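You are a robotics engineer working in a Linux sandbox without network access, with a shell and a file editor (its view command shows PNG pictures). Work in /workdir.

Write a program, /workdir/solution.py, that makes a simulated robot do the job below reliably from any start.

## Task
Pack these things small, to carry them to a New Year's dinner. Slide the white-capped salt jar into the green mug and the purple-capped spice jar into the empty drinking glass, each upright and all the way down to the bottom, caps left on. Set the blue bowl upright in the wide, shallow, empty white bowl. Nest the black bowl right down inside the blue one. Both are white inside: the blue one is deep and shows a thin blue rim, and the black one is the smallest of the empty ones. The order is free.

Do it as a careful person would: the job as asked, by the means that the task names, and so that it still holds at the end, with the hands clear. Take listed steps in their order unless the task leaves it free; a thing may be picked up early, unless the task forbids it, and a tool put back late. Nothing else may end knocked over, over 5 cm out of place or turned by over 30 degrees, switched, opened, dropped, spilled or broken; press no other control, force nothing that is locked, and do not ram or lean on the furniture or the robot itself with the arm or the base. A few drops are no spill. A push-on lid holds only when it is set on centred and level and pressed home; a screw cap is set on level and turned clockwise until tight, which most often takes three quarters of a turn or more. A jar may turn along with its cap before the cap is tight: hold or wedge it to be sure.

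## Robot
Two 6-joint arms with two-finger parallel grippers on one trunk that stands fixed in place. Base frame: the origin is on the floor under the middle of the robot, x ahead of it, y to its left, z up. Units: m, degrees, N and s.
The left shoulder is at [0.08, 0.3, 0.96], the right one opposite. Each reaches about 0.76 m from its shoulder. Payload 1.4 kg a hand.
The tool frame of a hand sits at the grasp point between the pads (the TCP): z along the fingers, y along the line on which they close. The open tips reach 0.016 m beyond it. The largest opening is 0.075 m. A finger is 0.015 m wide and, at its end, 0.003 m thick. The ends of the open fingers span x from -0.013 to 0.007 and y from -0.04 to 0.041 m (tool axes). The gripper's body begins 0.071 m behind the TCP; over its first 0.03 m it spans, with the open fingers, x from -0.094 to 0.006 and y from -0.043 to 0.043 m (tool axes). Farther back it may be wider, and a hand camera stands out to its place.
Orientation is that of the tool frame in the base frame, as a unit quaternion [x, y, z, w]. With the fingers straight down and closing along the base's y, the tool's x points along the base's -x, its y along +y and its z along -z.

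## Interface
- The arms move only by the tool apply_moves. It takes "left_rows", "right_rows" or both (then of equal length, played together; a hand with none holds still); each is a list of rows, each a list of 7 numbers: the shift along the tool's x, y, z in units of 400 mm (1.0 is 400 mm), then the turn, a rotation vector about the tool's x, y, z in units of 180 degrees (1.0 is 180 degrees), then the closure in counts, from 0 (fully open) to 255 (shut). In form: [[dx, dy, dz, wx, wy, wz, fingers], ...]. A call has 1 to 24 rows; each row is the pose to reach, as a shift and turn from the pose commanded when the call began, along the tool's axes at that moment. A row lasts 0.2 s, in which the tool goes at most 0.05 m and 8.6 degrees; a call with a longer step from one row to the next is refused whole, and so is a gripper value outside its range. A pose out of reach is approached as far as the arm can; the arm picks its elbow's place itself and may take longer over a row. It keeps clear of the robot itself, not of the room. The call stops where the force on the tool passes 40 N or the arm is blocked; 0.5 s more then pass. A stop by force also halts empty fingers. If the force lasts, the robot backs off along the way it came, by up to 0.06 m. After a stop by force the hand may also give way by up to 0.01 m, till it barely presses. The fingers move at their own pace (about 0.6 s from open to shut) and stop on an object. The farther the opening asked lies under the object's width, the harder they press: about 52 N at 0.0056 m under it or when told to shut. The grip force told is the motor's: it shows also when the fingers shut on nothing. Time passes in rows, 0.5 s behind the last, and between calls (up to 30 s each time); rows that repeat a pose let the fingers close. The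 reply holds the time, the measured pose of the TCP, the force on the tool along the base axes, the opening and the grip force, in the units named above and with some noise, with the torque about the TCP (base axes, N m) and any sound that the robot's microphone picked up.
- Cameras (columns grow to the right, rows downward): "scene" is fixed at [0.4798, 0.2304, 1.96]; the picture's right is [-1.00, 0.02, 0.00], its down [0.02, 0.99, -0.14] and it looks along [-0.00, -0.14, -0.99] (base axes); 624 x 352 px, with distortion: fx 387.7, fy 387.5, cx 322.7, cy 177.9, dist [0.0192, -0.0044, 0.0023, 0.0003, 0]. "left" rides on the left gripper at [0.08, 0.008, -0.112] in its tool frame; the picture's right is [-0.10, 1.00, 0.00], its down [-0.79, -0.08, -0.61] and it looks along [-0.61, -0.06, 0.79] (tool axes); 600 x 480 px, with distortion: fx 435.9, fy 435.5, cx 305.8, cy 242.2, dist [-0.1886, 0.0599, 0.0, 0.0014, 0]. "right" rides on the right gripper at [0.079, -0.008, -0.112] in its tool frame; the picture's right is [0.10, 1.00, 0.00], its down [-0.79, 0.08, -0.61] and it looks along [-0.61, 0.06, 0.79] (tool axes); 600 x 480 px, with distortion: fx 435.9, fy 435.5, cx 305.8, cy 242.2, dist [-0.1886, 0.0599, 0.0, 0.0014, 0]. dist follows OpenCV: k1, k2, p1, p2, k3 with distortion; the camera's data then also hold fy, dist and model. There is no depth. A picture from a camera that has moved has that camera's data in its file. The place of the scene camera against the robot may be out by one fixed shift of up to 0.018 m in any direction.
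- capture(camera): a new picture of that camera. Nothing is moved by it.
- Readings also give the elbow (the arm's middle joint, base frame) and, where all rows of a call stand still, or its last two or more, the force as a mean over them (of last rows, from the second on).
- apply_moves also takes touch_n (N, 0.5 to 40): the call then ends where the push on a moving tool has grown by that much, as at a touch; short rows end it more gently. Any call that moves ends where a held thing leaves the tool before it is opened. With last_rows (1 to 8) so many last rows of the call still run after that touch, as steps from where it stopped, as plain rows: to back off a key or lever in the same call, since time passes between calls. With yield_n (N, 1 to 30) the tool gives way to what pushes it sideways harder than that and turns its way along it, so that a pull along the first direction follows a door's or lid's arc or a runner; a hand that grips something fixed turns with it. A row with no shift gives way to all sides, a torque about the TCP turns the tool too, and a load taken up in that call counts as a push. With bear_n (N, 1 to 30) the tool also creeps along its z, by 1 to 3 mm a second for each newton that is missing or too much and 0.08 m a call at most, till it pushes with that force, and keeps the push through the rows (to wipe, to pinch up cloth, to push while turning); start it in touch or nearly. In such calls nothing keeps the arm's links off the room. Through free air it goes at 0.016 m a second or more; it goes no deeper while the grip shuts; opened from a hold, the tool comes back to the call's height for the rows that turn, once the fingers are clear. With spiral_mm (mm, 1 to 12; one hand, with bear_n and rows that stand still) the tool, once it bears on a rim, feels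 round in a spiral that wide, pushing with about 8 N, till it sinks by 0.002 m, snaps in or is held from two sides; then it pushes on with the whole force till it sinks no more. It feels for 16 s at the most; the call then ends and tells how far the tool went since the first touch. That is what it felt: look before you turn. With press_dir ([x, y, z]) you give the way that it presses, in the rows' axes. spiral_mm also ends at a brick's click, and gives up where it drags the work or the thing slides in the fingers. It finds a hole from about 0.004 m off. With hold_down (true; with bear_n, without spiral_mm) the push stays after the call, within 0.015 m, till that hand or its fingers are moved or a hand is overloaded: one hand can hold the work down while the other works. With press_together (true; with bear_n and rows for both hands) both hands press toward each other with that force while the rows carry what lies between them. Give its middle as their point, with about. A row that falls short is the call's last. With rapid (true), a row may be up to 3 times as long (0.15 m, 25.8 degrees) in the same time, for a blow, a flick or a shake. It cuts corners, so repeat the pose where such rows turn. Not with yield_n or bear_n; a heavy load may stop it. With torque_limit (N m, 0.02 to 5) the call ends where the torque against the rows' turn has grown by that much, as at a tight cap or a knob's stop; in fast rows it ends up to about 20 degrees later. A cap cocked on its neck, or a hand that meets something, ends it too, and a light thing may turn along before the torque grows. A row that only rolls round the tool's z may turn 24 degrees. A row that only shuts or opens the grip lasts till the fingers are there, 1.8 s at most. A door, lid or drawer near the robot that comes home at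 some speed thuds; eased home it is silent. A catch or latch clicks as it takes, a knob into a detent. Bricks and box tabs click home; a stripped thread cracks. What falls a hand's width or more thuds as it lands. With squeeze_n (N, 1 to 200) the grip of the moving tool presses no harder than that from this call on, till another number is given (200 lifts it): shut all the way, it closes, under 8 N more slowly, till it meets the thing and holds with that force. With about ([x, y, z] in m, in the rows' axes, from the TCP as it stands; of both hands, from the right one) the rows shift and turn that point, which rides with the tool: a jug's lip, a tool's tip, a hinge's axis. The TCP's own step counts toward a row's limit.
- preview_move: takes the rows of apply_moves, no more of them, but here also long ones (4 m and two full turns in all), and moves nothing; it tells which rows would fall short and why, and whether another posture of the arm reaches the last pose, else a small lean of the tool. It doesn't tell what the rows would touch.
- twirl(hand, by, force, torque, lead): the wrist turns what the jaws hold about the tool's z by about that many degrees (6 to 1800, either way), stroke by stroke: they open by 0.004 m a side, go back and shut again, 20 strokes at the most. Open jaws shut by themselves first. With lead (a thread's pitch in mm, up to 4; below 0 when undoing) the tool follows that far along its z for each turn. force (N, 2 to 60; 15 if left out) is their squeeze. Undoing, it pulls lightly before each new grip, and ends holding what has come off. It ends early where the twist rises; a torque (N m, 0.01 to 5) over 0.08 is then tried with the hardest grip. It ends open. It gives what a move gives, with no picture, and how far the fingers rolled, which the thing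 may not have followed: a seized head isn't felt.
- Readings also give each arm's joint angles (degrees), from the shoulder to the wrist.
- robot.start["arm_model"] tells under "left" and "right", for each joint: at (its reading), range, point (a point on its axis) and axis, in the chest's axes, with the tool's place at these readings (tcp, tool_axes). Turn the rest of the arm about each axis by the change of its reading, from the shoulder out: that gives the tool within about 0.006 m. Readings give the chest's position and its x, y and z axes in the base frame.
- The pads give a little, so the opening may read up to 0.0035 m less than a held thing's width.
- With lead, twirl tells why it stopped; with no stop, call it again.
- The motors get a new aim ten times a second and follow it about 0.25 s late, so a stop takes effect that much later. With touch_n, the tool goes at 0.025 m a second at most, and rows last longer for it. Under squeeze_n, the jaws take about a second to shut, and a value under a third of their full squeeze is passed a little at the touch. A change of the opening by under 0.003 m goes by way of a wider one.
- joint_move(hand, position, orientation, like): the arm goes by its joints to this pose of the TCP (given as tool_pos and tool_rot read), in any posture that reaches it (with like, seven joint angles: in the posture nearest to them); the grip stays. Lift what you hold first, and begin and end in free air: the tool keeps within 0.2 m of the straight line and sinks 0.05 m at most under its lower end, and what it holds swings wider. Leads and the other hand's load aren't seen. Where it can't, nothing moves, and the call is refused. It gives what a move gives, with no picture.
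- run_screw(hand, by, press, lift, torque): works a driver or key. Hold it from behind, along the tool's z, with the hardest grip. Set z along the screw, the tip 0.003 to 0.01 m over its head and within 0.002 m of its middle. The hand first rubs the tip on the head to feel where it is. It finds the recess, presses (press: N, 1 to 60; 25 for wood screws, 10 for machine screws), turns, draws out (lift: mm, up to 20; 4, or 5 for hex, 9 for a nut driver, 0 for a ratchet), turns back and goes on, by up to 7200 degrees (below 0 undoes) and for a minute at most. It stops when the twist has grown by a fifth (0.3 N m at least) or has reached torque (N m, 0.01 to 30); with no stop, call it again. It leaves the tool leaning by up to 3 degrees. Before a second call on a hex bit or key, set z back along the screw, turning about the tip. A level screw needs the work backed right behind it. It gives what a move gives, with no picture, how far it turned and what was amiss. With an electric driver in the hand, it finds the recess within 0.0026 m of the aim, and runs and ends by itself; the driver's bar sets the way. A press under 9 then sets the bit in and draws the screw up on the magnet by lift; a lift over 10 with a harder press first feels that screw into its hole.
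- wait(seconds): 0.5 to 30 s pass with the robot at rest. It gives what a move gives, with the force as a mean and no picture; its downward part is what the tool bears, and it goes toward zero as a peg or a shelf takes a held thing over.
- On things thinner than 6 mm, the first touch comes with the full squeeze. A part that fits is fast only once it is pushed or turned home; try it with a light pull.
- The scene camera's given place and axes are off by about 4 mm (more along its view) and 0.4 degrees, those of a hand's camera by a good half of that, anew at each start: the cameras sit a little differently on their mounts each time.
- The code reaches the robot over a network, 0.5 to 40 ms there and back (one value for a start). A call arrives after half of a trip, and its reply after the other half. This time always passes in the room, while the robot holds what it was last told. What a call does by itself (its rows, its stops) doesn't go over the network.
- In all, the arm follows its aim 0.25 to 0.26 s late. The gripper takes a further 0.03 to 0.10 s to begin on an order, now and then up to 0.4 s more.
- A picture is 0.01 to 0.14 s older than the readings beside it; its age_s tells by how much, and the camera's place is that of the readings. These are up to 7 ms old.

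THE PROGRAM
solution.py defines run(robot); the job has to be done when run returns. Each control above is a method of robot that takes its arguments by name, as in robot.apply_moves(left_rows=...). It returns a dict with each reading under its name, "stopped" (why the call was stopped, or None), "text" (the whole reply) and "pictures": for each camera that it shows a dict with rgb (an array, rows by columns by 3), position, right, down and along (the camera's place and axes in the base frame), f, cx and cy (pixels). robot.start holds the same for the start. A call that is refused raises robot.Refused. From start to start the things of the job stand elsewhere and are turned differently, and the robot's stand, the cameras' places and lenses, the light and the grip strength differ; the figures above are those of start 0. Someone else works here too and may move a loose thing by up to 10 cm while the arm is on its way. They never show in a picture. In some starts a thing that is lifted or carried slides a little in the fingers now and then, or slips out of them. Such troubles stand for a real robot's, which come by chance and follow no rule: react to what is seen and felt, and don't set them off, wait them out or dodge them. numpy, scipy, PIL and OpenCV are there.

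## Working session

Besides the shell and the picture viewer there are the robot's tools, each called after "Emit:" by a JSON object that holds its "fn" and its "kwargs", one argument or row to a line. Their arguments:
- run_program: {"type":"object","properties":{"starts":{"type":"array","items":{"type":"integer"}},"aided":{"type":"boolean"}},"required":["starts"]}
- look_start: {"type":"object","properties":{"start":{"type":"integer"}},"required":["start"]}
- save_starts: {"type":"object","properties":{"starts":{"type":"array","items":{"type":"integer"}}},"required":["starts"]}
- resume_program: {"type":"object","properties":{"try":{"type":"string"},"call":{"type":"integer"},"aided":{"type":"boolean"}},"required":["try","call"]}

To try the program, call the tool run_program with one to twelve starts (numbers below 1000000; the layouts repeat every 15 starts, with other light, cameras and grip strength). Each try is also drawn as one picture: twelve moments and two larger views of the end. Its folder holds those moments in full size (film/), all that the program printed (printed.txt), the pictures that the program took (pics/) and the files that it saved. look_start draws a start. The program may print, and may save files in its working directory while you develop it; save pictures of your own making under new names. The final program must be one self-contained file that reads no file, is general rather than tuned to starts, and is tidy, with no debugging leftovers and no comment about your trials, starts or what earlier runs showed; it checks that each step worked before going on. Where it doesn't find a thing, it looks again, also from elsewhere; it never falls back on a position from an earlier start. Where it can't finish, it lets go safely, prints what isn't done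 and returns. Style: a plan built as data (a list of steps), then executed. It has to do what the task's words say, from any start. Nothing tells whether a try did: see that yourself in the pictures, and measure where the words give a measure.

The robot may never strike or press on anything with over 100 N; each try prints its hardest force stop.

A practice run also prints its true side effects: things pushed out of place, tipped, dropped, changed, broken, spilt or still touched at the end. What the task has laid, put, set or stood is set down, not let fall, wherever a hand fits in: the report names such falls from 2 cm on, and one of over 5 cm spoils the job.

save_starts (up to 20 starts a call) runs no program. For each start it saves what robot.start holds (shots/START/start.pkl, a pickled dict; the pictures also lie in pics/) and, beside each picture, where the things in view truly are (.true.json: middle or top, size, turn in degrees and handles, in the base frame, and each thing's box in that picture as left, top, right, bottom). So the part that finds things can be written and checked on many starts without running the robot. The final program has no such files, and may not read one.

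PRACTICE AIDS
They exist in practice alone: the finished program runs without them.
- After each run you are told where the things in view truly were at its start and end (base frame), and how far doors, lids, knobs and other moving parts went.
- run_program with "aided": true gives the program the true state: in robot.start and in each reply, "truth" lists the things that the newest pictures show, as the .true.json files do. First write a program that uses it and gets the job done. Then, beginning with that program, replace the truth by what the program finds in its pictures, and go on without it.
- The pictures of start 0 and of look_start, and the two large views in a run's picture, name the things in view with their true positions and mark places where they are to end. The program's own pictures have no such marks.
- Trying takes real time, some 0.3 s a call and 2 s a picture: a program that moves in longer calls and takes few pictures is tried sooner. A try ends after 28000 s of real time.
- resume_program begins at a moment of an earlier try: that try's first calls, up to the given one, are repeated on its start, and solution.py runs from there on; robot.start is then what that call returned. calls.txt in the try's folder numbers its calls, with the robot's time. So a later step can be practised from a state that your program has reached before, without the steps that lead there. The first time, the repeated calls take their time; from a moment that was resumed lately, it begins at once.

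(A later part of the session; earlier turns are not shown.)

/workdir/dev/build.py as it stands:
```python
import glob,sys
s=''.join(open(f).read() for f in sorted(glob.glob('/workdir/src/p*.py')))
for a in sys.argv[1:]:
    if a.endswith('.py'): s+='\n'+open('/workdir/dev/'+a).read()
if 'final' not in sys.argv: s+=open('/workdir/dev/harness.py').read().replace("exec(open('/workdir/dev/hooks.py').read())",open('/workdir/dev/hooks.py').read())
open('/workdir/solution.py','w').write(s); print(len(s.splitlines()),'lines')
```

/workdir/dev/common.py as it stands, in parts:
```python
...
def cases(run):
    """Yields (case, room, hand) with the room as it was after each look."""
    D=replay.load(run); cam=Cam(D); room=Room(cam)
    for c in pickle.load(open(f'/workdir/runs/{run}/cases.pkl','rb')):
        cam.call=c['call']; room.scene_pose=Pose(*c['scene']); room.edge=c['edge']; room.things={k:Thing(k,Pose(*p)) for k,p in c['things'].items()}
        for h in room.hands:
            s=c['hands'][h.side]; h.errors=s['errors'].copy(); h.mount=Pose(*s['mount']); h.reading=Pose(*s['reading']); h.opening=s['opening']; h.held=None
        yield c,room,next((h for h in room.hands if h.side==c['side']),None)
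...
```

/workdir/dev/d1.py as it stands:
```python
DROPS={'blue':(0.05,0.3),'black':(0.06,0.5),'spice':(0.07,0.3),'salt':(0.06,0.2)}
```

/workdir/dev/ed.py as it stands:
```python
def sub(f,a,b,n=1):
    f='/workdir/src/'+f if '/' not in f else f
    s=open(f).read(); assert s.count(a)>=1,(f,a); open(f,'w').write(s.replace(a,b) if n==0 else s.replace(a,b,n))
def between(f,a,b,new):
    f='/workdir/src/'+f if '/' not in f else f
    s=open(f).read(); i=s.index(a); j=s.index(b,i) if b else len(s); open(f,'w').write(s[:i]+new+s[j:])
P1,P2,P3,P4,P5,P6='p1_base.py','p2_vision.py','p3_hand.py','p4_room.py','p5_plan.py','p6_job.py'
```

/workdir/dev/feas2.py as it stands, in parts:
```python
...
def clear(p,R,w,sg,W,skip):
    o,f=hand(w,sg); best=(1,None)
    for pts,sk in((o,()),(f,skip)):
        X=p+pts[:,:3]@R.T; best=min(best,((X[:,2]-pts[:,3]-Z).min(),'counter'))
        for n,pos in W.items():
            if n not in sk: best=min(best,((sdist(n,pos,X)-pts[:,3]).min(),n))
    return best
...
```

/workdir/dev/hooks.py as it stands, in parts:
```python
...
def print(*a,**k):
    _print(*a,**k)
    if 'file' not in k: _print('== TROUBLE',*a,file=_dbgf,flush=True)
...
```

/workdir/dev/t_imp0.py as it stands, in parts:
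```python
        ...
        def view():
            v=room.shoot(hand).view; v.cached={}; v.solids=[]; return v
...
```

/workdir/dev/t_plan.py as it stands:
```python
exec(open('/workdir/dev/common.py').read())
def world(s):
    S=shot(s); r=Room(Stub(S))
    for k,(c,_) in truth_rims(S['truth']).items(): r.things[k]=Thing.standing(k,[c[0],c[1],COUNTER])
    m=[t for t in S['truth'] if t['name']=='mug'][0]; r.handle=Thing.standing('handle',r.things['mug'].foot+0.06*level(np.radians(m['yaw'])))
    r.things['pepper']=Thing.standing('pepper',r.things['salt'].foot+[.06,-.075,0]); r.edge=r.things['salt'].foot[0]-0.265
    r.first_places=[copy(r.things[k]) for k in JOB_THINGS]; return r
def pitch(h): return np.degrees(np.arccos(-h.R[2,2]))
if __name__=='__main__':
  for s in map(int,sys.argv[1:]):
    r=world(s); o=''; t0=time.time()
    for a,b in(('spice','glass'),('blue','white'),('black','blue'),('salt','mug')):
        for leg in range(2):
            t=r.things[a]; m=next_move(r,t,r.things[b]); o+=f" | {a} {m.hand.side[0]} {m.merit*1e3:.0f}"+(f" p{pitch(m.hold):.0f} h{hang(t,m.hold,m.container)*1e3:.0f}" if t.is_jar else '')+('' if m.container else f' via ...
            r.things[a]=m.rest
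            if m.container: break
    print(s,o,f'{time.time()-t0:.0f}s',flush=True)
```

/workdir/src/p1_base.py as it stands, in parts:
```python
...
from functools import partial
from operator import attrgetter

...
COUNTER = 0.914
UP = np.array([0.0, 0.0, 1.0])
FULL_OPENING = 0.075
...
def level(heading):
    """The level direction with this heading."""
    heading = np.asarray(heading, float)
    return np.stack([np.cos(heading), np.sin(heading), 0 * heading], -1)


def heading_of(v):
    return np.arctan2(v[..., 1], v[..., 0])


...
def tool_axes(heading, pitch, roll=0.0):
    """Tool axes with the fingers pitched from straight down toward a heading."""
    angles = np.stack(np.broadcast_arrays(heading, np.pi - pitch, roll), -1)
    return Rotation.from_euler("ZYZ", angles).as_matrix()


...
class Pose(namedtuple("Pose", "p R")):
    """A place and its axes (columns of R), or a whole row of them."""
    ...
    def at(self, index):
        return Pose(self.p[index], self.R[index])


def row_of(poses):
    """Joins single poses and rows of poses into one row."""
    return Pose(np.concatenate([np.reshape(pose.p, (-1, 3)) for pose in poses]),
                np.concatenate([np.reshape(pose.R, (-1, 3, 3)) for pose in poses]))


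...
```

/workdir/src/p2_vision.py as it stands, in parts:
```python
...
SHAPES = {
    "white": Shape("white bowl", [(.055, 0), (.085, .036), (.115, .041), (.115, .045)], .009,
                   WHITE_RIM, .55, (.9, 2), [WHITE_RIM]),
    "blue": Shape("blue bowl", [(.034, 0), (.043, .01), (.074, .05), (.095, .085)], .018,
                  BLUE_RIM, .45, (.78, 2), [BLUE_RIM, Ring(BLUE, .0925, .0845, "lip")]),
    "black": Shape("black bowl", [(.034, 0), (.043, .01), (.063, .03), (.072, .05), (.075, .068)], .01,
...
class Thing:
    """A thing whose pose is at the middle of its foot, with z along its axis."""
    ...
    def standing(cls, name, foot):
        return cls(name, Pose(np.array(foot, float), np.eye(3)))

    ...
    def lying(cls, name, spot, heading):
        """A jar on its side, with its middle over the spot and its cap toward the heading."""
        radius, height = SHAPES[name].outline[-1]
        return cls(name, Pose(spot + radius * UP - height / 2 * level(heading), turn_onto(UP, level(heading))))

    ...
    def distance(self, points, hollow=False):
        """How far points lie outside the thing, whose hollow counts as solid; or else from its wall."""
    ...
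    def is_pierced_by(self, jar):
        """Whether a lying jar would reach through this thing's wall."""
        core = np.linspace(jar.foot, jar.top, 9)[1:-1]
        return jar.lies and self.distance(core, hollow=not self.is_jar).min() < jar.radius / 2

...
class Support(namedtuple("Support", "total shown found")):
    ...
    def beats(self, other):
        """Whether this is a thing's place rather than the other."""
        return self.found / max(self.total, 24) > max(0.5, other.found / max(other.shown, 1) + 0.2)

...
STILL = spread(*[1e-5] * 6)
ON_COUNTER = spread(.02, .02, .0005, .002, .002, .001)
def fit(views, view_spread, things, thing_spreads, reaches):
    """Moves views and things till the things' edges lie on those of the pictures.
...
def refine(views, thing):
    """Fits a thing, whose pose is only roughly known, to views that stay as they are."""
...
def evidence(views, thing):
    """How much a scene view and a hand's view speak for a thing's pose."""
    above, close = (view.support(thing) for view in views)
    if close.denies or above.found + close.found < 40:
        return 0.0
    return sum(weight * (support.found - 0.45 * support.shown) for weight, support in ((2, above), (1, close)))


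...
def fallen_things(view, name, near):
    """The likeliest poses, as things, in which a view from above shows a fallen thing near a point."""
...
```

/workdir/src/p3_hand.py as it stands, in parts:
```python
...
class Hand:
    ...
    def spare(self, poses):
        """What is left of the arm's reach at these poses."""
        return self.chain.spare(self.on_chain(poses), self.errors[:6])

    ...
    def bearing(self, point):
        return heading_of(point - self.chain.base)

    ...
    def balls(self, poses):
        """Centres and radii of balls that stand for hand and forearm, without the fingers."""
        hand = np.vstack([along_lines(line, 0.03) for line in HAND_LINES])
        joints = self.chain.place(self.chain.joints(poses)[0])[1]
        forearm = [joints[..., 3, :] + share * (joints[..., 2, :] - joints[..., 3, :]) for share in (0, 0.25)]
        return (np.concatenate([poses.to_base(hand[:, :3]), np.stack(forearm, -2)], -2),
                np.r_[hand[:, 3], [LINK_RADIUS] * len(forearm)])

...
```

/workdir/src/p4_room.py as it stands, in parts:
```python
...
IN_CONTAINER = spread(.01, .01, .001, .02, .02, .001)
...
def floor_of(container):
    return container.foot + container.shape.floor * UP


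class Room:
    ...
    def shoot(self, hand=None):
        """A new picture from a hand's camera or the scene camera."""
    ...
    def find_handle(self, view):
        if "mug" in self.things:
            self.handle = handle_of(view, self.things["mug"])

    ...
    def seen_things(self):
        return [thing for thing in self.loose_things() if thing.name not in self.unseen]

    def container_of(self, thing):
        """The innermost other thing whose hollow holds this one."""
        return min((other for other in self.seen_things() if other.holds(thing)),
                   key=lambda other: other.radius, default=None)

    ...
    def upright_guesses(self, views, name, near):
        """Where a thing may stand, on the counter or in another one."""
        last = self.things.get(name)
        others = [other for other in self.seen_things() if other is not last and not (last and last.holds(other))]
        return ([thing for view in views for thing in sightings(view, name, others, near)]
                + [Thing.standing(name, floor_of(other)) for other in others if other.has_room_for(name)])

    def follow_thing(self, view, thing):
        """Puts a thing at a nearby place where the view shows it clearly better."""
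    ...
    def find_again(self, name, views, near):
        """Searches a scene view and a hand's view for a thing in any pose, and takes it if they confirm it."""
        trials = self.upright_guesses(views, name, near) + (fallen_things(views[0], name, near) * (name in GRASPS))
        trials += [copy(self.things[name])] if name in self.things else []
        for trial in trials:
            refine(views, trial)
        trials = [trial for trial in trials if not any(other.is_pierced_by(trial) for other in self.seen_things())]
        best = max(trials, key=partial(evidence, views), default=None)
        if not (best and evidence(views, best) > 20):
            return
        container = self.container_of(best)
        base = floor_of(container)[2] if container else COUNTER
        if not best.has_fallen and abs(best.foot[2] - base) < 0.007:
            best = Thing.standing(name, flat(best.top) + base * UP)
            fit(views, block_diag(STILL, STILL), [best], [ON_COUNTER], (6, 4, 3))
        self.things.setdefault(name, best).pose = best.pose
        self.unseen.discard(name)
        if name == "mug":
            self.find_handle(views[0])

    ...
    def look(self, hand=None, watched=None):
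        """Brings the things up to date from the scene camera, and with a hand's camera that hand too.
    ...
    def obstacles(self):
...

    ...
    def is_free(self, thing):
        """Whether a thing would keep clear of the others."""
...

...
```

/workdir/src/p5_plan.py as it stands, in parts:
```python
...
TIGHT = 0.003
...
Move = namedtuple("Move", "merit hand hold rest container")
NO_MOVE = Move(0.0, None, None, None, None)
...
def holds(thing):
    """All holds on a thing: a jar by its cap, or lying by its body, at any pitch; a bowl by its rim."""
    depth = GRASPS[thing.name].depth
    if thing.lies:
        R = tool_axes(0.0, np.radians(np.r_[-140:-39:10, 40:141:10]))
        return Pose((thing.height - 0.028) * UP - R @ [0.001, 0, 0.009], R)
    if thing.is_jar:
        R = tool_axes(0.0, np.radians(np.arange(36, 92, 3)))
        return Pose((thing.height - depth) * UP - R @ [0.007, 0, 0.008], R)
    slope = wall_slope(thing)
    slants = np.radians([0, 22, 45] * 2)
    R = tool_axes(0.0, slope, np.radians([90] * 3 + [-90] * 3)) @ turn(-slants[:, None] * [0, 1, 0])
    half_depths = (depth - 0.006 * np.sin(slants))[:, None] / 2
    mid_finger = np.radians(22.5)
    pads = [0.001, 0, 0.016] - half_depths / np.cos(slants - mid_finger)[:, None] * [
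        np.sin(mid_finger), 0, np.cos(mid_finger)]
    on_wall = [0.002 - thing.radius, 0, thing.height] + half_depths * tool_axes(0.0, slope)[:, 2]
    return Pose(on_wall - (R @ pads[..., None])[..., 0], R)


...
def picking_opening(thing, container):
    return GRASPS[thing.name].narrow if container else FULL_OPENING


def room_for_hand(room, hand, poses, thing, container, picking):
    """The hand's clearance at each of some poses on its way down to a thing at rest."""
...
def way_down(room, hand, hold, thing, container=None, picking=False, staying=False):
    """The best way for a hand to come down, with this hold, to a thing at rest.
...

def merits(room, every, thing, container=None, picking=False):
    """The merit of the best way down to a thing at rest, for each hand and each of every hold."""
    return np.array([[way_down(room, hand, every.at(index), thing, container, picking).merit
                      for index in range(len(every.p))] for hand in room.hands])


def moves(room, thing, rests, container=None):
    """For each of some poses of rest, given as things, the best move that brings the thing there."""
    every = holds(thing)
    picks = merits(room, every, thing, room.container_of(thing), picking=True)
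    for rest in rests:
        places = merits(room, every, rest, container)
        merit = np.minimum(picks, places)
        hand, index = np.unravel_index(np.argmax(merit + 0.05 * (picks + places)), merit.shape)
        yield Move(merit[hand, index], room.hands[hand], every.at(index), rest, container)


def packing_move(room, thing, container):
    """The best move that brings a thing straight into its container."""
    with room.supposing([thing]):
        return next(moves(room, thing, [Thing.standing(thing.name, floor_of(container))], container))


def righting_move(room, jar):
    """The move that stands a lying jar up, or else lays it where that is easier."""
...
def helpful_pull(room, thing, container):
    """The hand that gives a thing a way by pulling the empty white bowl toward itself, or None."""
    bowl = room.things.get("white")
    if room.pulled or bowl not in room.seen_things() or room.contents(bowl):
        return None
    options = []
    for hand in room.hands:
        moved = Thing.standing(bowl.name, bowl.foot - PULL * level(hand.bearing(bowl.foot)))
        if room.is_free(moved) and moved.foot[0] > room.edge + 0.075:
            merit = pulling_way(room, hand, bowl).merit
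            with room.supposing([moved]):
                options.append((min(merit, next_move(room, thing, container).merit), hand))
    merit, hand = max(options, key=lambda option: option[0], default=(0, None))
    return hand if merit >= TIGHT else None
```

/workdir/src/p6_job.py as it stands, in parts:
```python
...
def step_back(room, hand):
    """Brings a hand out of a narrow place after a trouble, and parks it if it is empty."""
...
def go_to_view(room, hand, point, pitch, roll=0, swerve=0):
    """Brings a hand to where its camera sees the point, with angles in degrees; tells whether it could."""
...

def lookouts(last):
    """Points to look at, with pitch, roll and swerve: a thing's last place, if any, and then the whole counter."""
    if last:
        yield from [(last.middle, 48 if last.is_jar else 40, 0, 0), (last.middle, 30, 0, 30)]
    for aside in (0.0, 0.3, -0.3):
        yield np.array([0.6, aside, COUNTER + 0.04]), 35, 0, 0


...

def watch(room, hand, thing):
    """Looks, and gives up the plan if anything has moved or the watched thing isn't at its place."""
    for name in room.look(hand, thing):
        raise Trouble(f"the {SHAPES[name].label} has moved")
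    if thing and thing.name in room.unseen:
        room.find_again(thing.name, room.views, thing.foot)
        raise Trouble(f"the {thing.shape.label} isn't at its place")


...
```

```bash
cd /workdir && cat > dev/t_hollow.py <<'EOF'
exec(open('/workdir/dev/t_plan.py').read().split("if __name__")[0])
r=world(14); t=r.things['spice']; H=holds(t).at(slice(12,15)); w=r.things['white']; f0=w.foot; r.hands=r.hands[:1]
solid=Thing.distance
def hol(self,points,hollow=False):
    d=solid(self,points,hollow)
    if self.name=='white' and not hollow: d=np.maximum(d,solid(self,points,True)-self.shape.floor)
    return d
for tag,f in (('solid',solid),('hollow',hol)):
    Thing.distance=f; print(tag,' dy=',list(range(-40,121,20)))
    for dx in (-.06,-.04,-.02,0,.02,.04):
        o=[]
        for dy in np.arange(-.04,.121,.02):
            w.pose=Pose(f0+[dx,dy,0],np.eye(3)); o.append(f"{merits(r,H,t,picking=True).max()*1e3:3.0f}{' ' if r.is_free(w) else 'x'}")
        print(f'{dx:5}',*o)
w.pose=Pose(f0+[0,2,0],np.eye(3)); h=r.hands[0]
for i in range(3):
    way=way_down(r,h,H.at(i),t,None,True); P=way.poses
    c,rad=h.balls(P.at(3)); print(round(pitch(H.at(i))),'spare',h.spare(P)*1e3,'gaps',room_for_hand(r,h,P,t,None,True)*1e3,'low ball',(c[:,2]-rad-COUNTER).min()*1e3,'to jar',(t.distance(c)-rad).min()*1e3,'swerve',np.degrees(heading_of(P.R[3,:,2])-h.bearing(t.foot)))
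EOF
python3 dev/t_hollow.py
```

```text
solid  dy= [-40, -20, 0, 20, 40, 60, 80, 100, 120]
-0.06   7    7    7    7    5   -0   -0   -0   -0 
-0.04   7    7    7    3   -0   -0   -0   -0x  -0x
-0.02   7    7    4   -0   -0   -0   -0x  -0x  -0x
    0   7    7   -0   -0   -0   -0x  -0x  -0x  -0x
 0.02   7x   5   -0   -0   -0x  -0x  -0x  -0x  -0x
 0.04   7x   1x  -0x  -0x  -0x  -0x  -0x  -0x  -0x
hollow  dy= [-40, -20, 0, 20, 40, 60, 80, 100, 120]
-0.06   7    7    7    7    5   -0   -0   -0   -0 
-0.04   7    7    7    3   -0   -0   -0   -0x  -0x
-0.02   7    7    4   -0   -0   -0   -0x  -0x  -0x
    0   7    7   -0    0    0    5x   5x   2x  -0x
 0.02   7x   5   -0    0    5x   5x   5x   5x   5x
 0.04   7x   1x  -0x   0x   5x   5x   5x   5x   5x
72 spare [32.11 24.39 15.96  6.85] gaps [37.78 29.78 21.73 13.62] low ball 13.618831915257367 to jar 61.4545243087303 swerve -9.54166404439055e-15
75 spare [31.89 24.37 16.13  7.2 ] gaps [36.08 27.86 19.61 11.3 ] low ball 11.29788899349171 to jar 59.13667063488471 swerve 0.0
78 spare [9.06 8.9  8.38 7.48] gaps [49.11 35.72 22.32  8.9 ] low ball 8.901360185800788 to jar 56.8004462888455 swerve -3.1805546814635168e-15
```

```bash
cd /workdir && python3 - <<'EOF'
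exec(open('dev/ed.py').read())
between(P4,'    def follow_thing(','    def find_again(','''    def follow_thing(self, view, thing, container):
        """Puts a thing at a nearby place, on the counter or in its container, that the view shows clearly better."""
        support = view.support(thing)
        guesses = [Thing.standing(thing.name, thing.foot)] + self.upright_guesses([view], thing.name, thing.foot)
        for trial in guesses:
            holder = self.container_of(trial)
            if holder in (None, container) and np.linalg.norm(trial.foot - thing.foot) < 0.15:
                fit([view], STILL, [trial], [IN_CONTAINER if holder else ON_COUNTER], (5, 3, 2))
                if view.support(trial).beats(support):
                    thing.pose = trial.pose
                    return

    def track(self, view):
        """Follows the upright things in a scene view; returns the names of those that have moved."""
        moved = set()
        for thing, container in [(thing, self.container_of(thing)) for thing in self.seen_things()]:
            if not (thing.has_fallen or view.support(thing).confirms):
                before = thing.foot
                self.follow_thing(view, thing, container)
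                if np.linalg.norm(thing.foot - before) > 0.01:
                    moved.add(thing.name)
        if "mug" in moved:
            self.find_handle(view)
        return moved

''')
EOF
cat > dev/t_a4.py <<'EOF'
exec(open('/workdir/dev/common.py').read())
run_,name=sys.argv[1:3]; calls=set(map(int,sys.argv[3:]))
for c,room,hand in cases(run_):
    if c['call'] in calls:
        room.unseen=set(c['unseen']); views=[room.shoot().view,room.shoot(hand).view]; near=room.things[name].foot
        trials=room.upright_guesses(views,name,near)+fallen_things(views[0],name,near)
        print('call',c['call'])
        for t in trials:
            refine(views,t); print('  ',(t.middle*1e3).round(),t.axis,[f'{s.found}/{s.shown}/{s.total}' for v in views for s in [v.support(t)]],round(evidence(views,t)),any(o.is_pierced_by(t) for o in room.seen_things()))
EOF
python3 dev/t_a4.py 018_start16 spice 85 92 106
```

```text
call 85
   [517. 172. 969.] [0. 0. 1.] ['0/29/29', '0/0/137'] 0 False
   [507. -65. 977.] [0. 0. 1.] ['2/48/48', '0/0/54'] 0 False
   [508. 477. 969.] [0. 0. 1.] ['0/0/26', '0/0/181'] 0 False
   [748.  31. 969.] [ 0.03 -0.    1.  ] ['13/28/28', '0/0/33'] 0 False
   [669. 511. 969.] [0.01 0.   1.  ] ['0/26/26', '9/116/116'] 0 False
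   [849. 519. 959.] [-0.  0.  1.] ['19/32/32', '0/80/80'] 0 False
   [848. 404. 948.] [ 0.94 -0.01  0.35] ['23/93/93', '0/52/52'] 0 False
   [757. 409. 935.] [-1.    0.07  0.  ] ['32/118/118', '9/34/34'] -48 False
   [756. 408. 934.] [ 1. -0.  0.] ['24/93/93', '0/0/0'] 0 False
   [725. 532. 946.] [-0.02 -0.95  0.32] ['23/92/92', '12/150/150'] 0 False
call 92
   [516. 172. 968.] [ 0. -0.  1.] ['0/29/29', '1/94/94'] 0 False
   [515. -71. 990.] [0.03 0.01 1.  ] ['0/13/38', '16/126/161'] 0 False
   [505. 485. 972.] [-0.    0.01  1.  ] ['0/26/26', '0/0/54'] 0 False
   [743.  18. 971.] [ 0.01 -0.02  1.  ] ['13/28/28', '5/38/38'] 0 False
   [669. 514. 971.] [0. 0. 1.] ['0/26/26', '0/71/71'] 0 False
   [642. 424. 964.] [ 0. -0.  1.] ['16/27/27', '8/71/71'] 0 False
   [650. 460. 931.] [-0.93  0.36 -0.01] ['45/93/93', '40/94/94'] 4 False
   [621. 468. 931.] [ 1.   -0.09  0.  ] ['13/80/80', '23/80/97'] 0 False
   [642. 440. 946.] [-0.86  0.4   0.33] ['51/113/113', '19/99/99'] 0 False
   [628. 458. 942.] [ 0.83 -0.43  0.34] ['36/114/114', '14/117/120'] 0 False
call 106
   [597. 441. 965.] [-0.    0.01  1.  ] ['9/27/27', '6/82/82'] 0 False
   [518. 172. 969.] [ 0. -0.  1.] ['0/29/29', '13/120/120'] 0 False
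   [506. -67. 977.] [-0.    0.01  1.  ] ['0/48/48', '0/0/67'] 0 False
   [511. 469. 966.] [ 0.   -0.01  1.  ] ['0/10/26', '0/19/115'] 0 False
   [747.  35. 969.] [0.02 0.   1.  ] ['10/27/27', '4/37/37'] 0 False
   [668. 514. 972.] [0. 0. 1.] ['0/26/26', '1/80/85'] 0 False
   [641. 420. 976.] [-0.02 -0.03  1.  ] ['17/26/26', '12/92/97'] 0 False
   [649. 456. 933.] [-0.94  0.34  0.  ] ['51/93/93', '25/81/81'] 7 False
   [626. 471. 928.] [ 0.96 -0.28 -0.03] ['24/80/80', '18/45/45'] -26 False
   [639. 443. 947.] [-0.89  0.31  0.34] ['42/113/113', '7/84/84'] 0 False
   [627. 453. 949.] [ 0.86 -0.38  0.33] ['40/118/118', '2/77/77'] 0 False
```

```bash
cd /workdir && python3 - <<'EOF'
exec(open('dev/ed.py').read())
sub(P4,'''        if not (best and evidence(views, best) > 20):
            return
        container''','''        weight = evidence(views, best) if best else 0
        if weight > 0:
            self.things.setdefault(name, best).pose = best.pose
        if weight < 20:
            return
        container''')
sub(P4,'''        self.things.setdefault(name, best).pose = best.pose
        self.unseen.discard(name)''','''        self.things[name].pose = best.pose
        self.unseen.discard(name)''')
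sub(P4,'''"""Searches a scene view and a hand's view for a thing in any pose, and takes it if they confirm it."""''',
'''"""Searches a scene view and a hand's view for a thing in any pose; it stays unseen unless they are clear."""''')
between(P6,'def lookouts(','def watch(','''def lookouts(room, name):
    """Points to look at, with pitch, roll and swerve: a thing's likeliest place, and then the whole counter."""
    for angles in [(44, 0, 0), (30, 0, 30), (30, 0, -30)] * (name in room.things):
        yield room.things[name].middle, *angles
    for aside in (0.0, 0.3, -0.3):
        yield np.array([0.6, aside, COUNTER + 0.04]), 35, 0, 0


def seek(room, name):
    """Looks for a thing from above and through the hands' cameras till its pose is sure."""
    above = room.shoot().view
    for point, *angles in lookouts(room, name):
        for hand in sorted(room.hands, key=lambda hand: np.linalg.norm(point - hand.chain.base)):
            if name in room.unseen and go_to_view(room, hand, point, *angles):
                room.look(hand)
                room.find_again(name, [above, room.views[1]], point)
                step_back(room, hand)


''')
sub(P6,"(44, 0, 0), (30, 0, 30), (30, 0, -30)] * (name in room.things)","(40 if SHAPES[name].floor else 48, 0, 0), (30, 0, 30), (30, 0, -30)] * (name in room.things)")
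sub(P5,'''        R = tool_axes(0.0, np.radians(np.r_[-140:-39:10, 40:141:10]))
        return Pose((thing.height - 0.028) * UP - R @ [0.001, 0, 0.009], R)''','''        R = tool_axes(0.0, np.radians(np.r_[-140:-39:10, 40:141:10]))
        return row_of([Pose(height * UP - R @ [0.001, 0, 0.009], R)
                       for height in (thing.height - 0.028, thing.height - 0.009, 0.012)])''')
sub(P5,"a jar by its cap, or lying by its body, at any pitch;","a jar by its cap, or lying also by its body, at any pitch;")
sub(P5,"GRASPS[thing.name].narrow if container else FULL_OPENING","GRASPS[thing.name].narrow if container or thing.lies else FULL_OPENING")
between(P5,'def merits(','def packing_move(','''def moves(room, thing, rests, container=None):
    """For each of some poses of rest, given as things, the best move that brings the thing there."""
    every = holds(thing)
    grips = [(hand, every.at(index)) for hand in room.hands for index in range(len(every.p))]
    picks = [way_down(room, *grip, thing, room.container_of(thing), picking=True).merit for grip in grips]
    for rest in rests:
        options = [(0.0, NO_MOVE)]
        for grip, pick_merit in zip(grips, picks):
            if pick_merit > 0:
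                merits = pick_merit, way_down(room, *grip, rest, container).merit
                options.append((min(merits) + 0.05 * sum(merits), Move(min(merits), *grip, rest, container)))
        yield max(options, key=itemgetter(0))[1]


''')
sub(P5,"key=lambda option: option[0], default=(0, None)","key=itemgetter(0), default=(0, None)")
sub(P1,"from operator import attrgetter","from operator import attrgetter, itemgetter")
EOF
cat dev/t_lying.py; python3 dev/t_plan.py 0 5 8 14
```

```text
exec(open('/workdir/dev/t_plan.py').read().split("if __name__")[0])
def lying(name,mid,heading):
    R=turn_onto(UP,level(heading)); t=Thing(name,Pose(np.zeros(3),R)); t.pose=Pose(np.r_[mid[:2],COUNTER+t.radius]-t.height/2*R[:,2],R); return t
if __name__=='__main__':
  r=world(0); r.things={}; r.handle=None
  for name in ('spice','salt'):
    t=lying(name,[.5,.3],0); H=holds(t)
    stand=np.max([[[way_down(r,h,H.at(i),Thing.standing(name,[x,y*h.outward,COUNTER])).merit for i in range(len(H.p))] for h in r.hands] for x in(.45,.5,.55,.62) for y in (.3,)],0)
    print(name,'stand',(stand[0]*1e3).round())
    for y in (0.05,.15,.3,.45):
      for x in (.5,.56,.62,.66,.7,.74):
        o=''
        for hd in range(0,360,30):
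            t=lying(name,[x,y],np.radians(hd)); r.things={name:t}; m=merits(r,t,picking=True)
            o+=' S' if np.minimum(m,stand).max()>=0.006 else ' p' if m.max()>=0.006 else ' .'
        print(x,y,o,flush=True)
    r.things={}
0  | spice l 21 p54 h-0 | blue r 25 | black l 25 | salt r 22 p60 h0 via[ 0.45 -0.21] | salt l 22 p78 h16 11s
5  | spice l 21 p72 h-0 | blue l 25 | black l 25 | salt r 8 p63 h0 via[ 0.45 -0.18] | salt l 8 p81 h17 32s
8  | spice l 23 p72 h-0 | blue r 25 | black l 25 | salt r 8 p57 h0 via[ 0.45 -0.24] | salt r 8 p84 h17 20sTraceback (most recent call last):
  File "/workdir/dev/t_plan.py", line 14, in <module>
    t=r.things[a]; m=next_move(r,t,r.things[b]); o+=f" | {a} {m.hand.side[0]} {m.merit*1e3:.0f}"+(f" p{pitch(m.hold):.0f} h{hang(t,m.hold,m.container)*1e3:.0f}" if t.is_jar else '')+('' if m.container else f' via{m.rest.foot[:2]}')
                                                              ^^^^^^^^^^^
AttributeError: 'NoneType' object has no attribute 'side'
```

```bash
cd /workdir && cat > dev/t_mc.py <<'EOF'
exec(open('/workdir/dev/t_plan.py').read().split("if __name__")[0])
if __name__=='__main__':
  rng=np.random.default_rng(int(sys.argv[1]))
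  for n in range(int(sys.argv[2])):
    s=int(rng.integers(15)); r=world(s); name,cont=[('spice','glass'),('salt','mug')][n%2]
    if name=='salt':
        r.things['spice'].pose=Pose(floor_of(r.things['glass']),np.eye(3)); r.things['blue'].pose=Pose(floor_of(r.things['white']),np.eye(3)); r.things['black'].pose=Pose(floor_of(r.things['blue']),np.eye(3))
    while True:
        spot=r.things[cont].foot+rng.uniform(.06,.14)*level(rng.uniform(0,2*np.pi)); hd=rng.uniform(0,2*np.pi); t=Thing.lying(name,spot,hd)
        core=np.linspace(t.foot,t.top,9)
        if all(o.distance(core).min()>t.radius for o in r.obstacles() if o.name!=name): break
    r.things[name]=t; t0=time.time(); o=f'{s:2} {name:5} {spot[:2]} {np.degrees(hd):3.0f}:'
    for leg in range(3):
        m=righting_move(r,r.things[name])
        if m.merit<TIGHT: o+=' FAIL'; break
        o+=f" {m.hand.side[0]}{m.merit*1e3:.0f} z{m.hold.p[2]*1e3:.0f} {'lay' if m.rest.lies else 'UP'}"; r.things[name]=m.rest
        if not m.rest.lies: break
    print(o,f'{time.time()-t0:.0f}s',flush=True)
EOF
(timeout 560 python3 dev/t_mc.py 1 20 > /tmp/mc1.txt 2>&1 &); timeout 560 python3 dev/t_mc.py 2 20 > /tmp/mc2.txt 2>&1; sleep 5; cat /tmp/mc1.txt /tmp/mc2.txt
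```

```text
 7 spice [0.68 0.52] 342: FAIL 1s
 7 salt  [ 0.58 -0.01] 119: r4 z13 UP 11s
 6 spice [0.61 0.51] 175: FAIL 2s
11 salt  [0.87 0.04] 261: FAIL 1s
 4 spice [0.7  0.34] 349: FAIL 1s
 8 salt  [0.74 0.13] 302: FAIL 2s
 8 spice [0.65 0.25]  53: FAIL 2s
 7 salt  [0.67 0.15]  77: FAIL 2s
10 spice [0.75 0.25]  54: FAIL 1s
 9 salt  [ 0.84 -0.08] 242: FAIL 0s
 6 spice [0.73 0.31] 238: FAIL 1s
13 salt  [ 0.86 -0.05] 297: FAIL 0s
 6 spice [0.6  0.48] 249: FAIL 1s
 2 salt  [ 0.65 -0.07] 261: FAIL 4s
 7 spice [0.66 0.34] 228: l8 z84 UP 3s
 9 salt  [ 0.81 -0.09]  88: FAIL 1s
 2 spice [0.71 0.35] 135: FAIL 2s
 3 salt  [ 0.78 -0.08] 262: FAIL 1s
 8 spice [0.68 0.24] 273: FAIL 2s
 5 salt  [0.84 0.06] 248: FAIL 1s
12 spice [0.66 0.12]  33: FAIL 1s
 3 salt  [0.79 0.1 ] 156: FAIL 1s
10 spice [0.54 0.35]  67: FAIL 3s
10 salt  [0.7  0.04] 333: FAIL 2s
 3 spice [0.73 0.4 ]  38: FAIL 1s
 7 salt  [ 0.76 -0.03] 245: FAIL 1s
 7 spice [0.67 0.33] 158: FAIL 1s
12 salt  [0.77 0.05]  36: FAIL 1s
 7 spice [0.61 0.3 ] 147: l3 z18 lay FAIL 3s
 0 salt  [0.8  0.17]   7: FAIL 1s
12 spice [0.73 0.18]  82: FAIL 1s
12 salt  [0.85 0.03]  21: FAIL 0s
 7 spice [0.57 0.5 ] 221: FAIL 1s
14 salt  [ 0.91 -0.05]  67: FAIL 0s
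 1 spice [0.75 0.44] 312: FAIL 1s
 6 salt  [ 0.76 -0.09] 197: FAIL 1s
 8 spice [0.74 0.34] 218: FAIL 1s
11 salt  [0.86 0.11] 318: FAIL 1s
 9 spice [0.69 0.39] 198: l7 z86 lay l10 z67 lay l10 z67 lay 4s
 8 salt  [ 0.68 -0.09]  74: r8 z5 lay r19 z56 UP 11s
```

```bash
cd /workdir
python3 dev/build.py
```

```text
2061 lines
```

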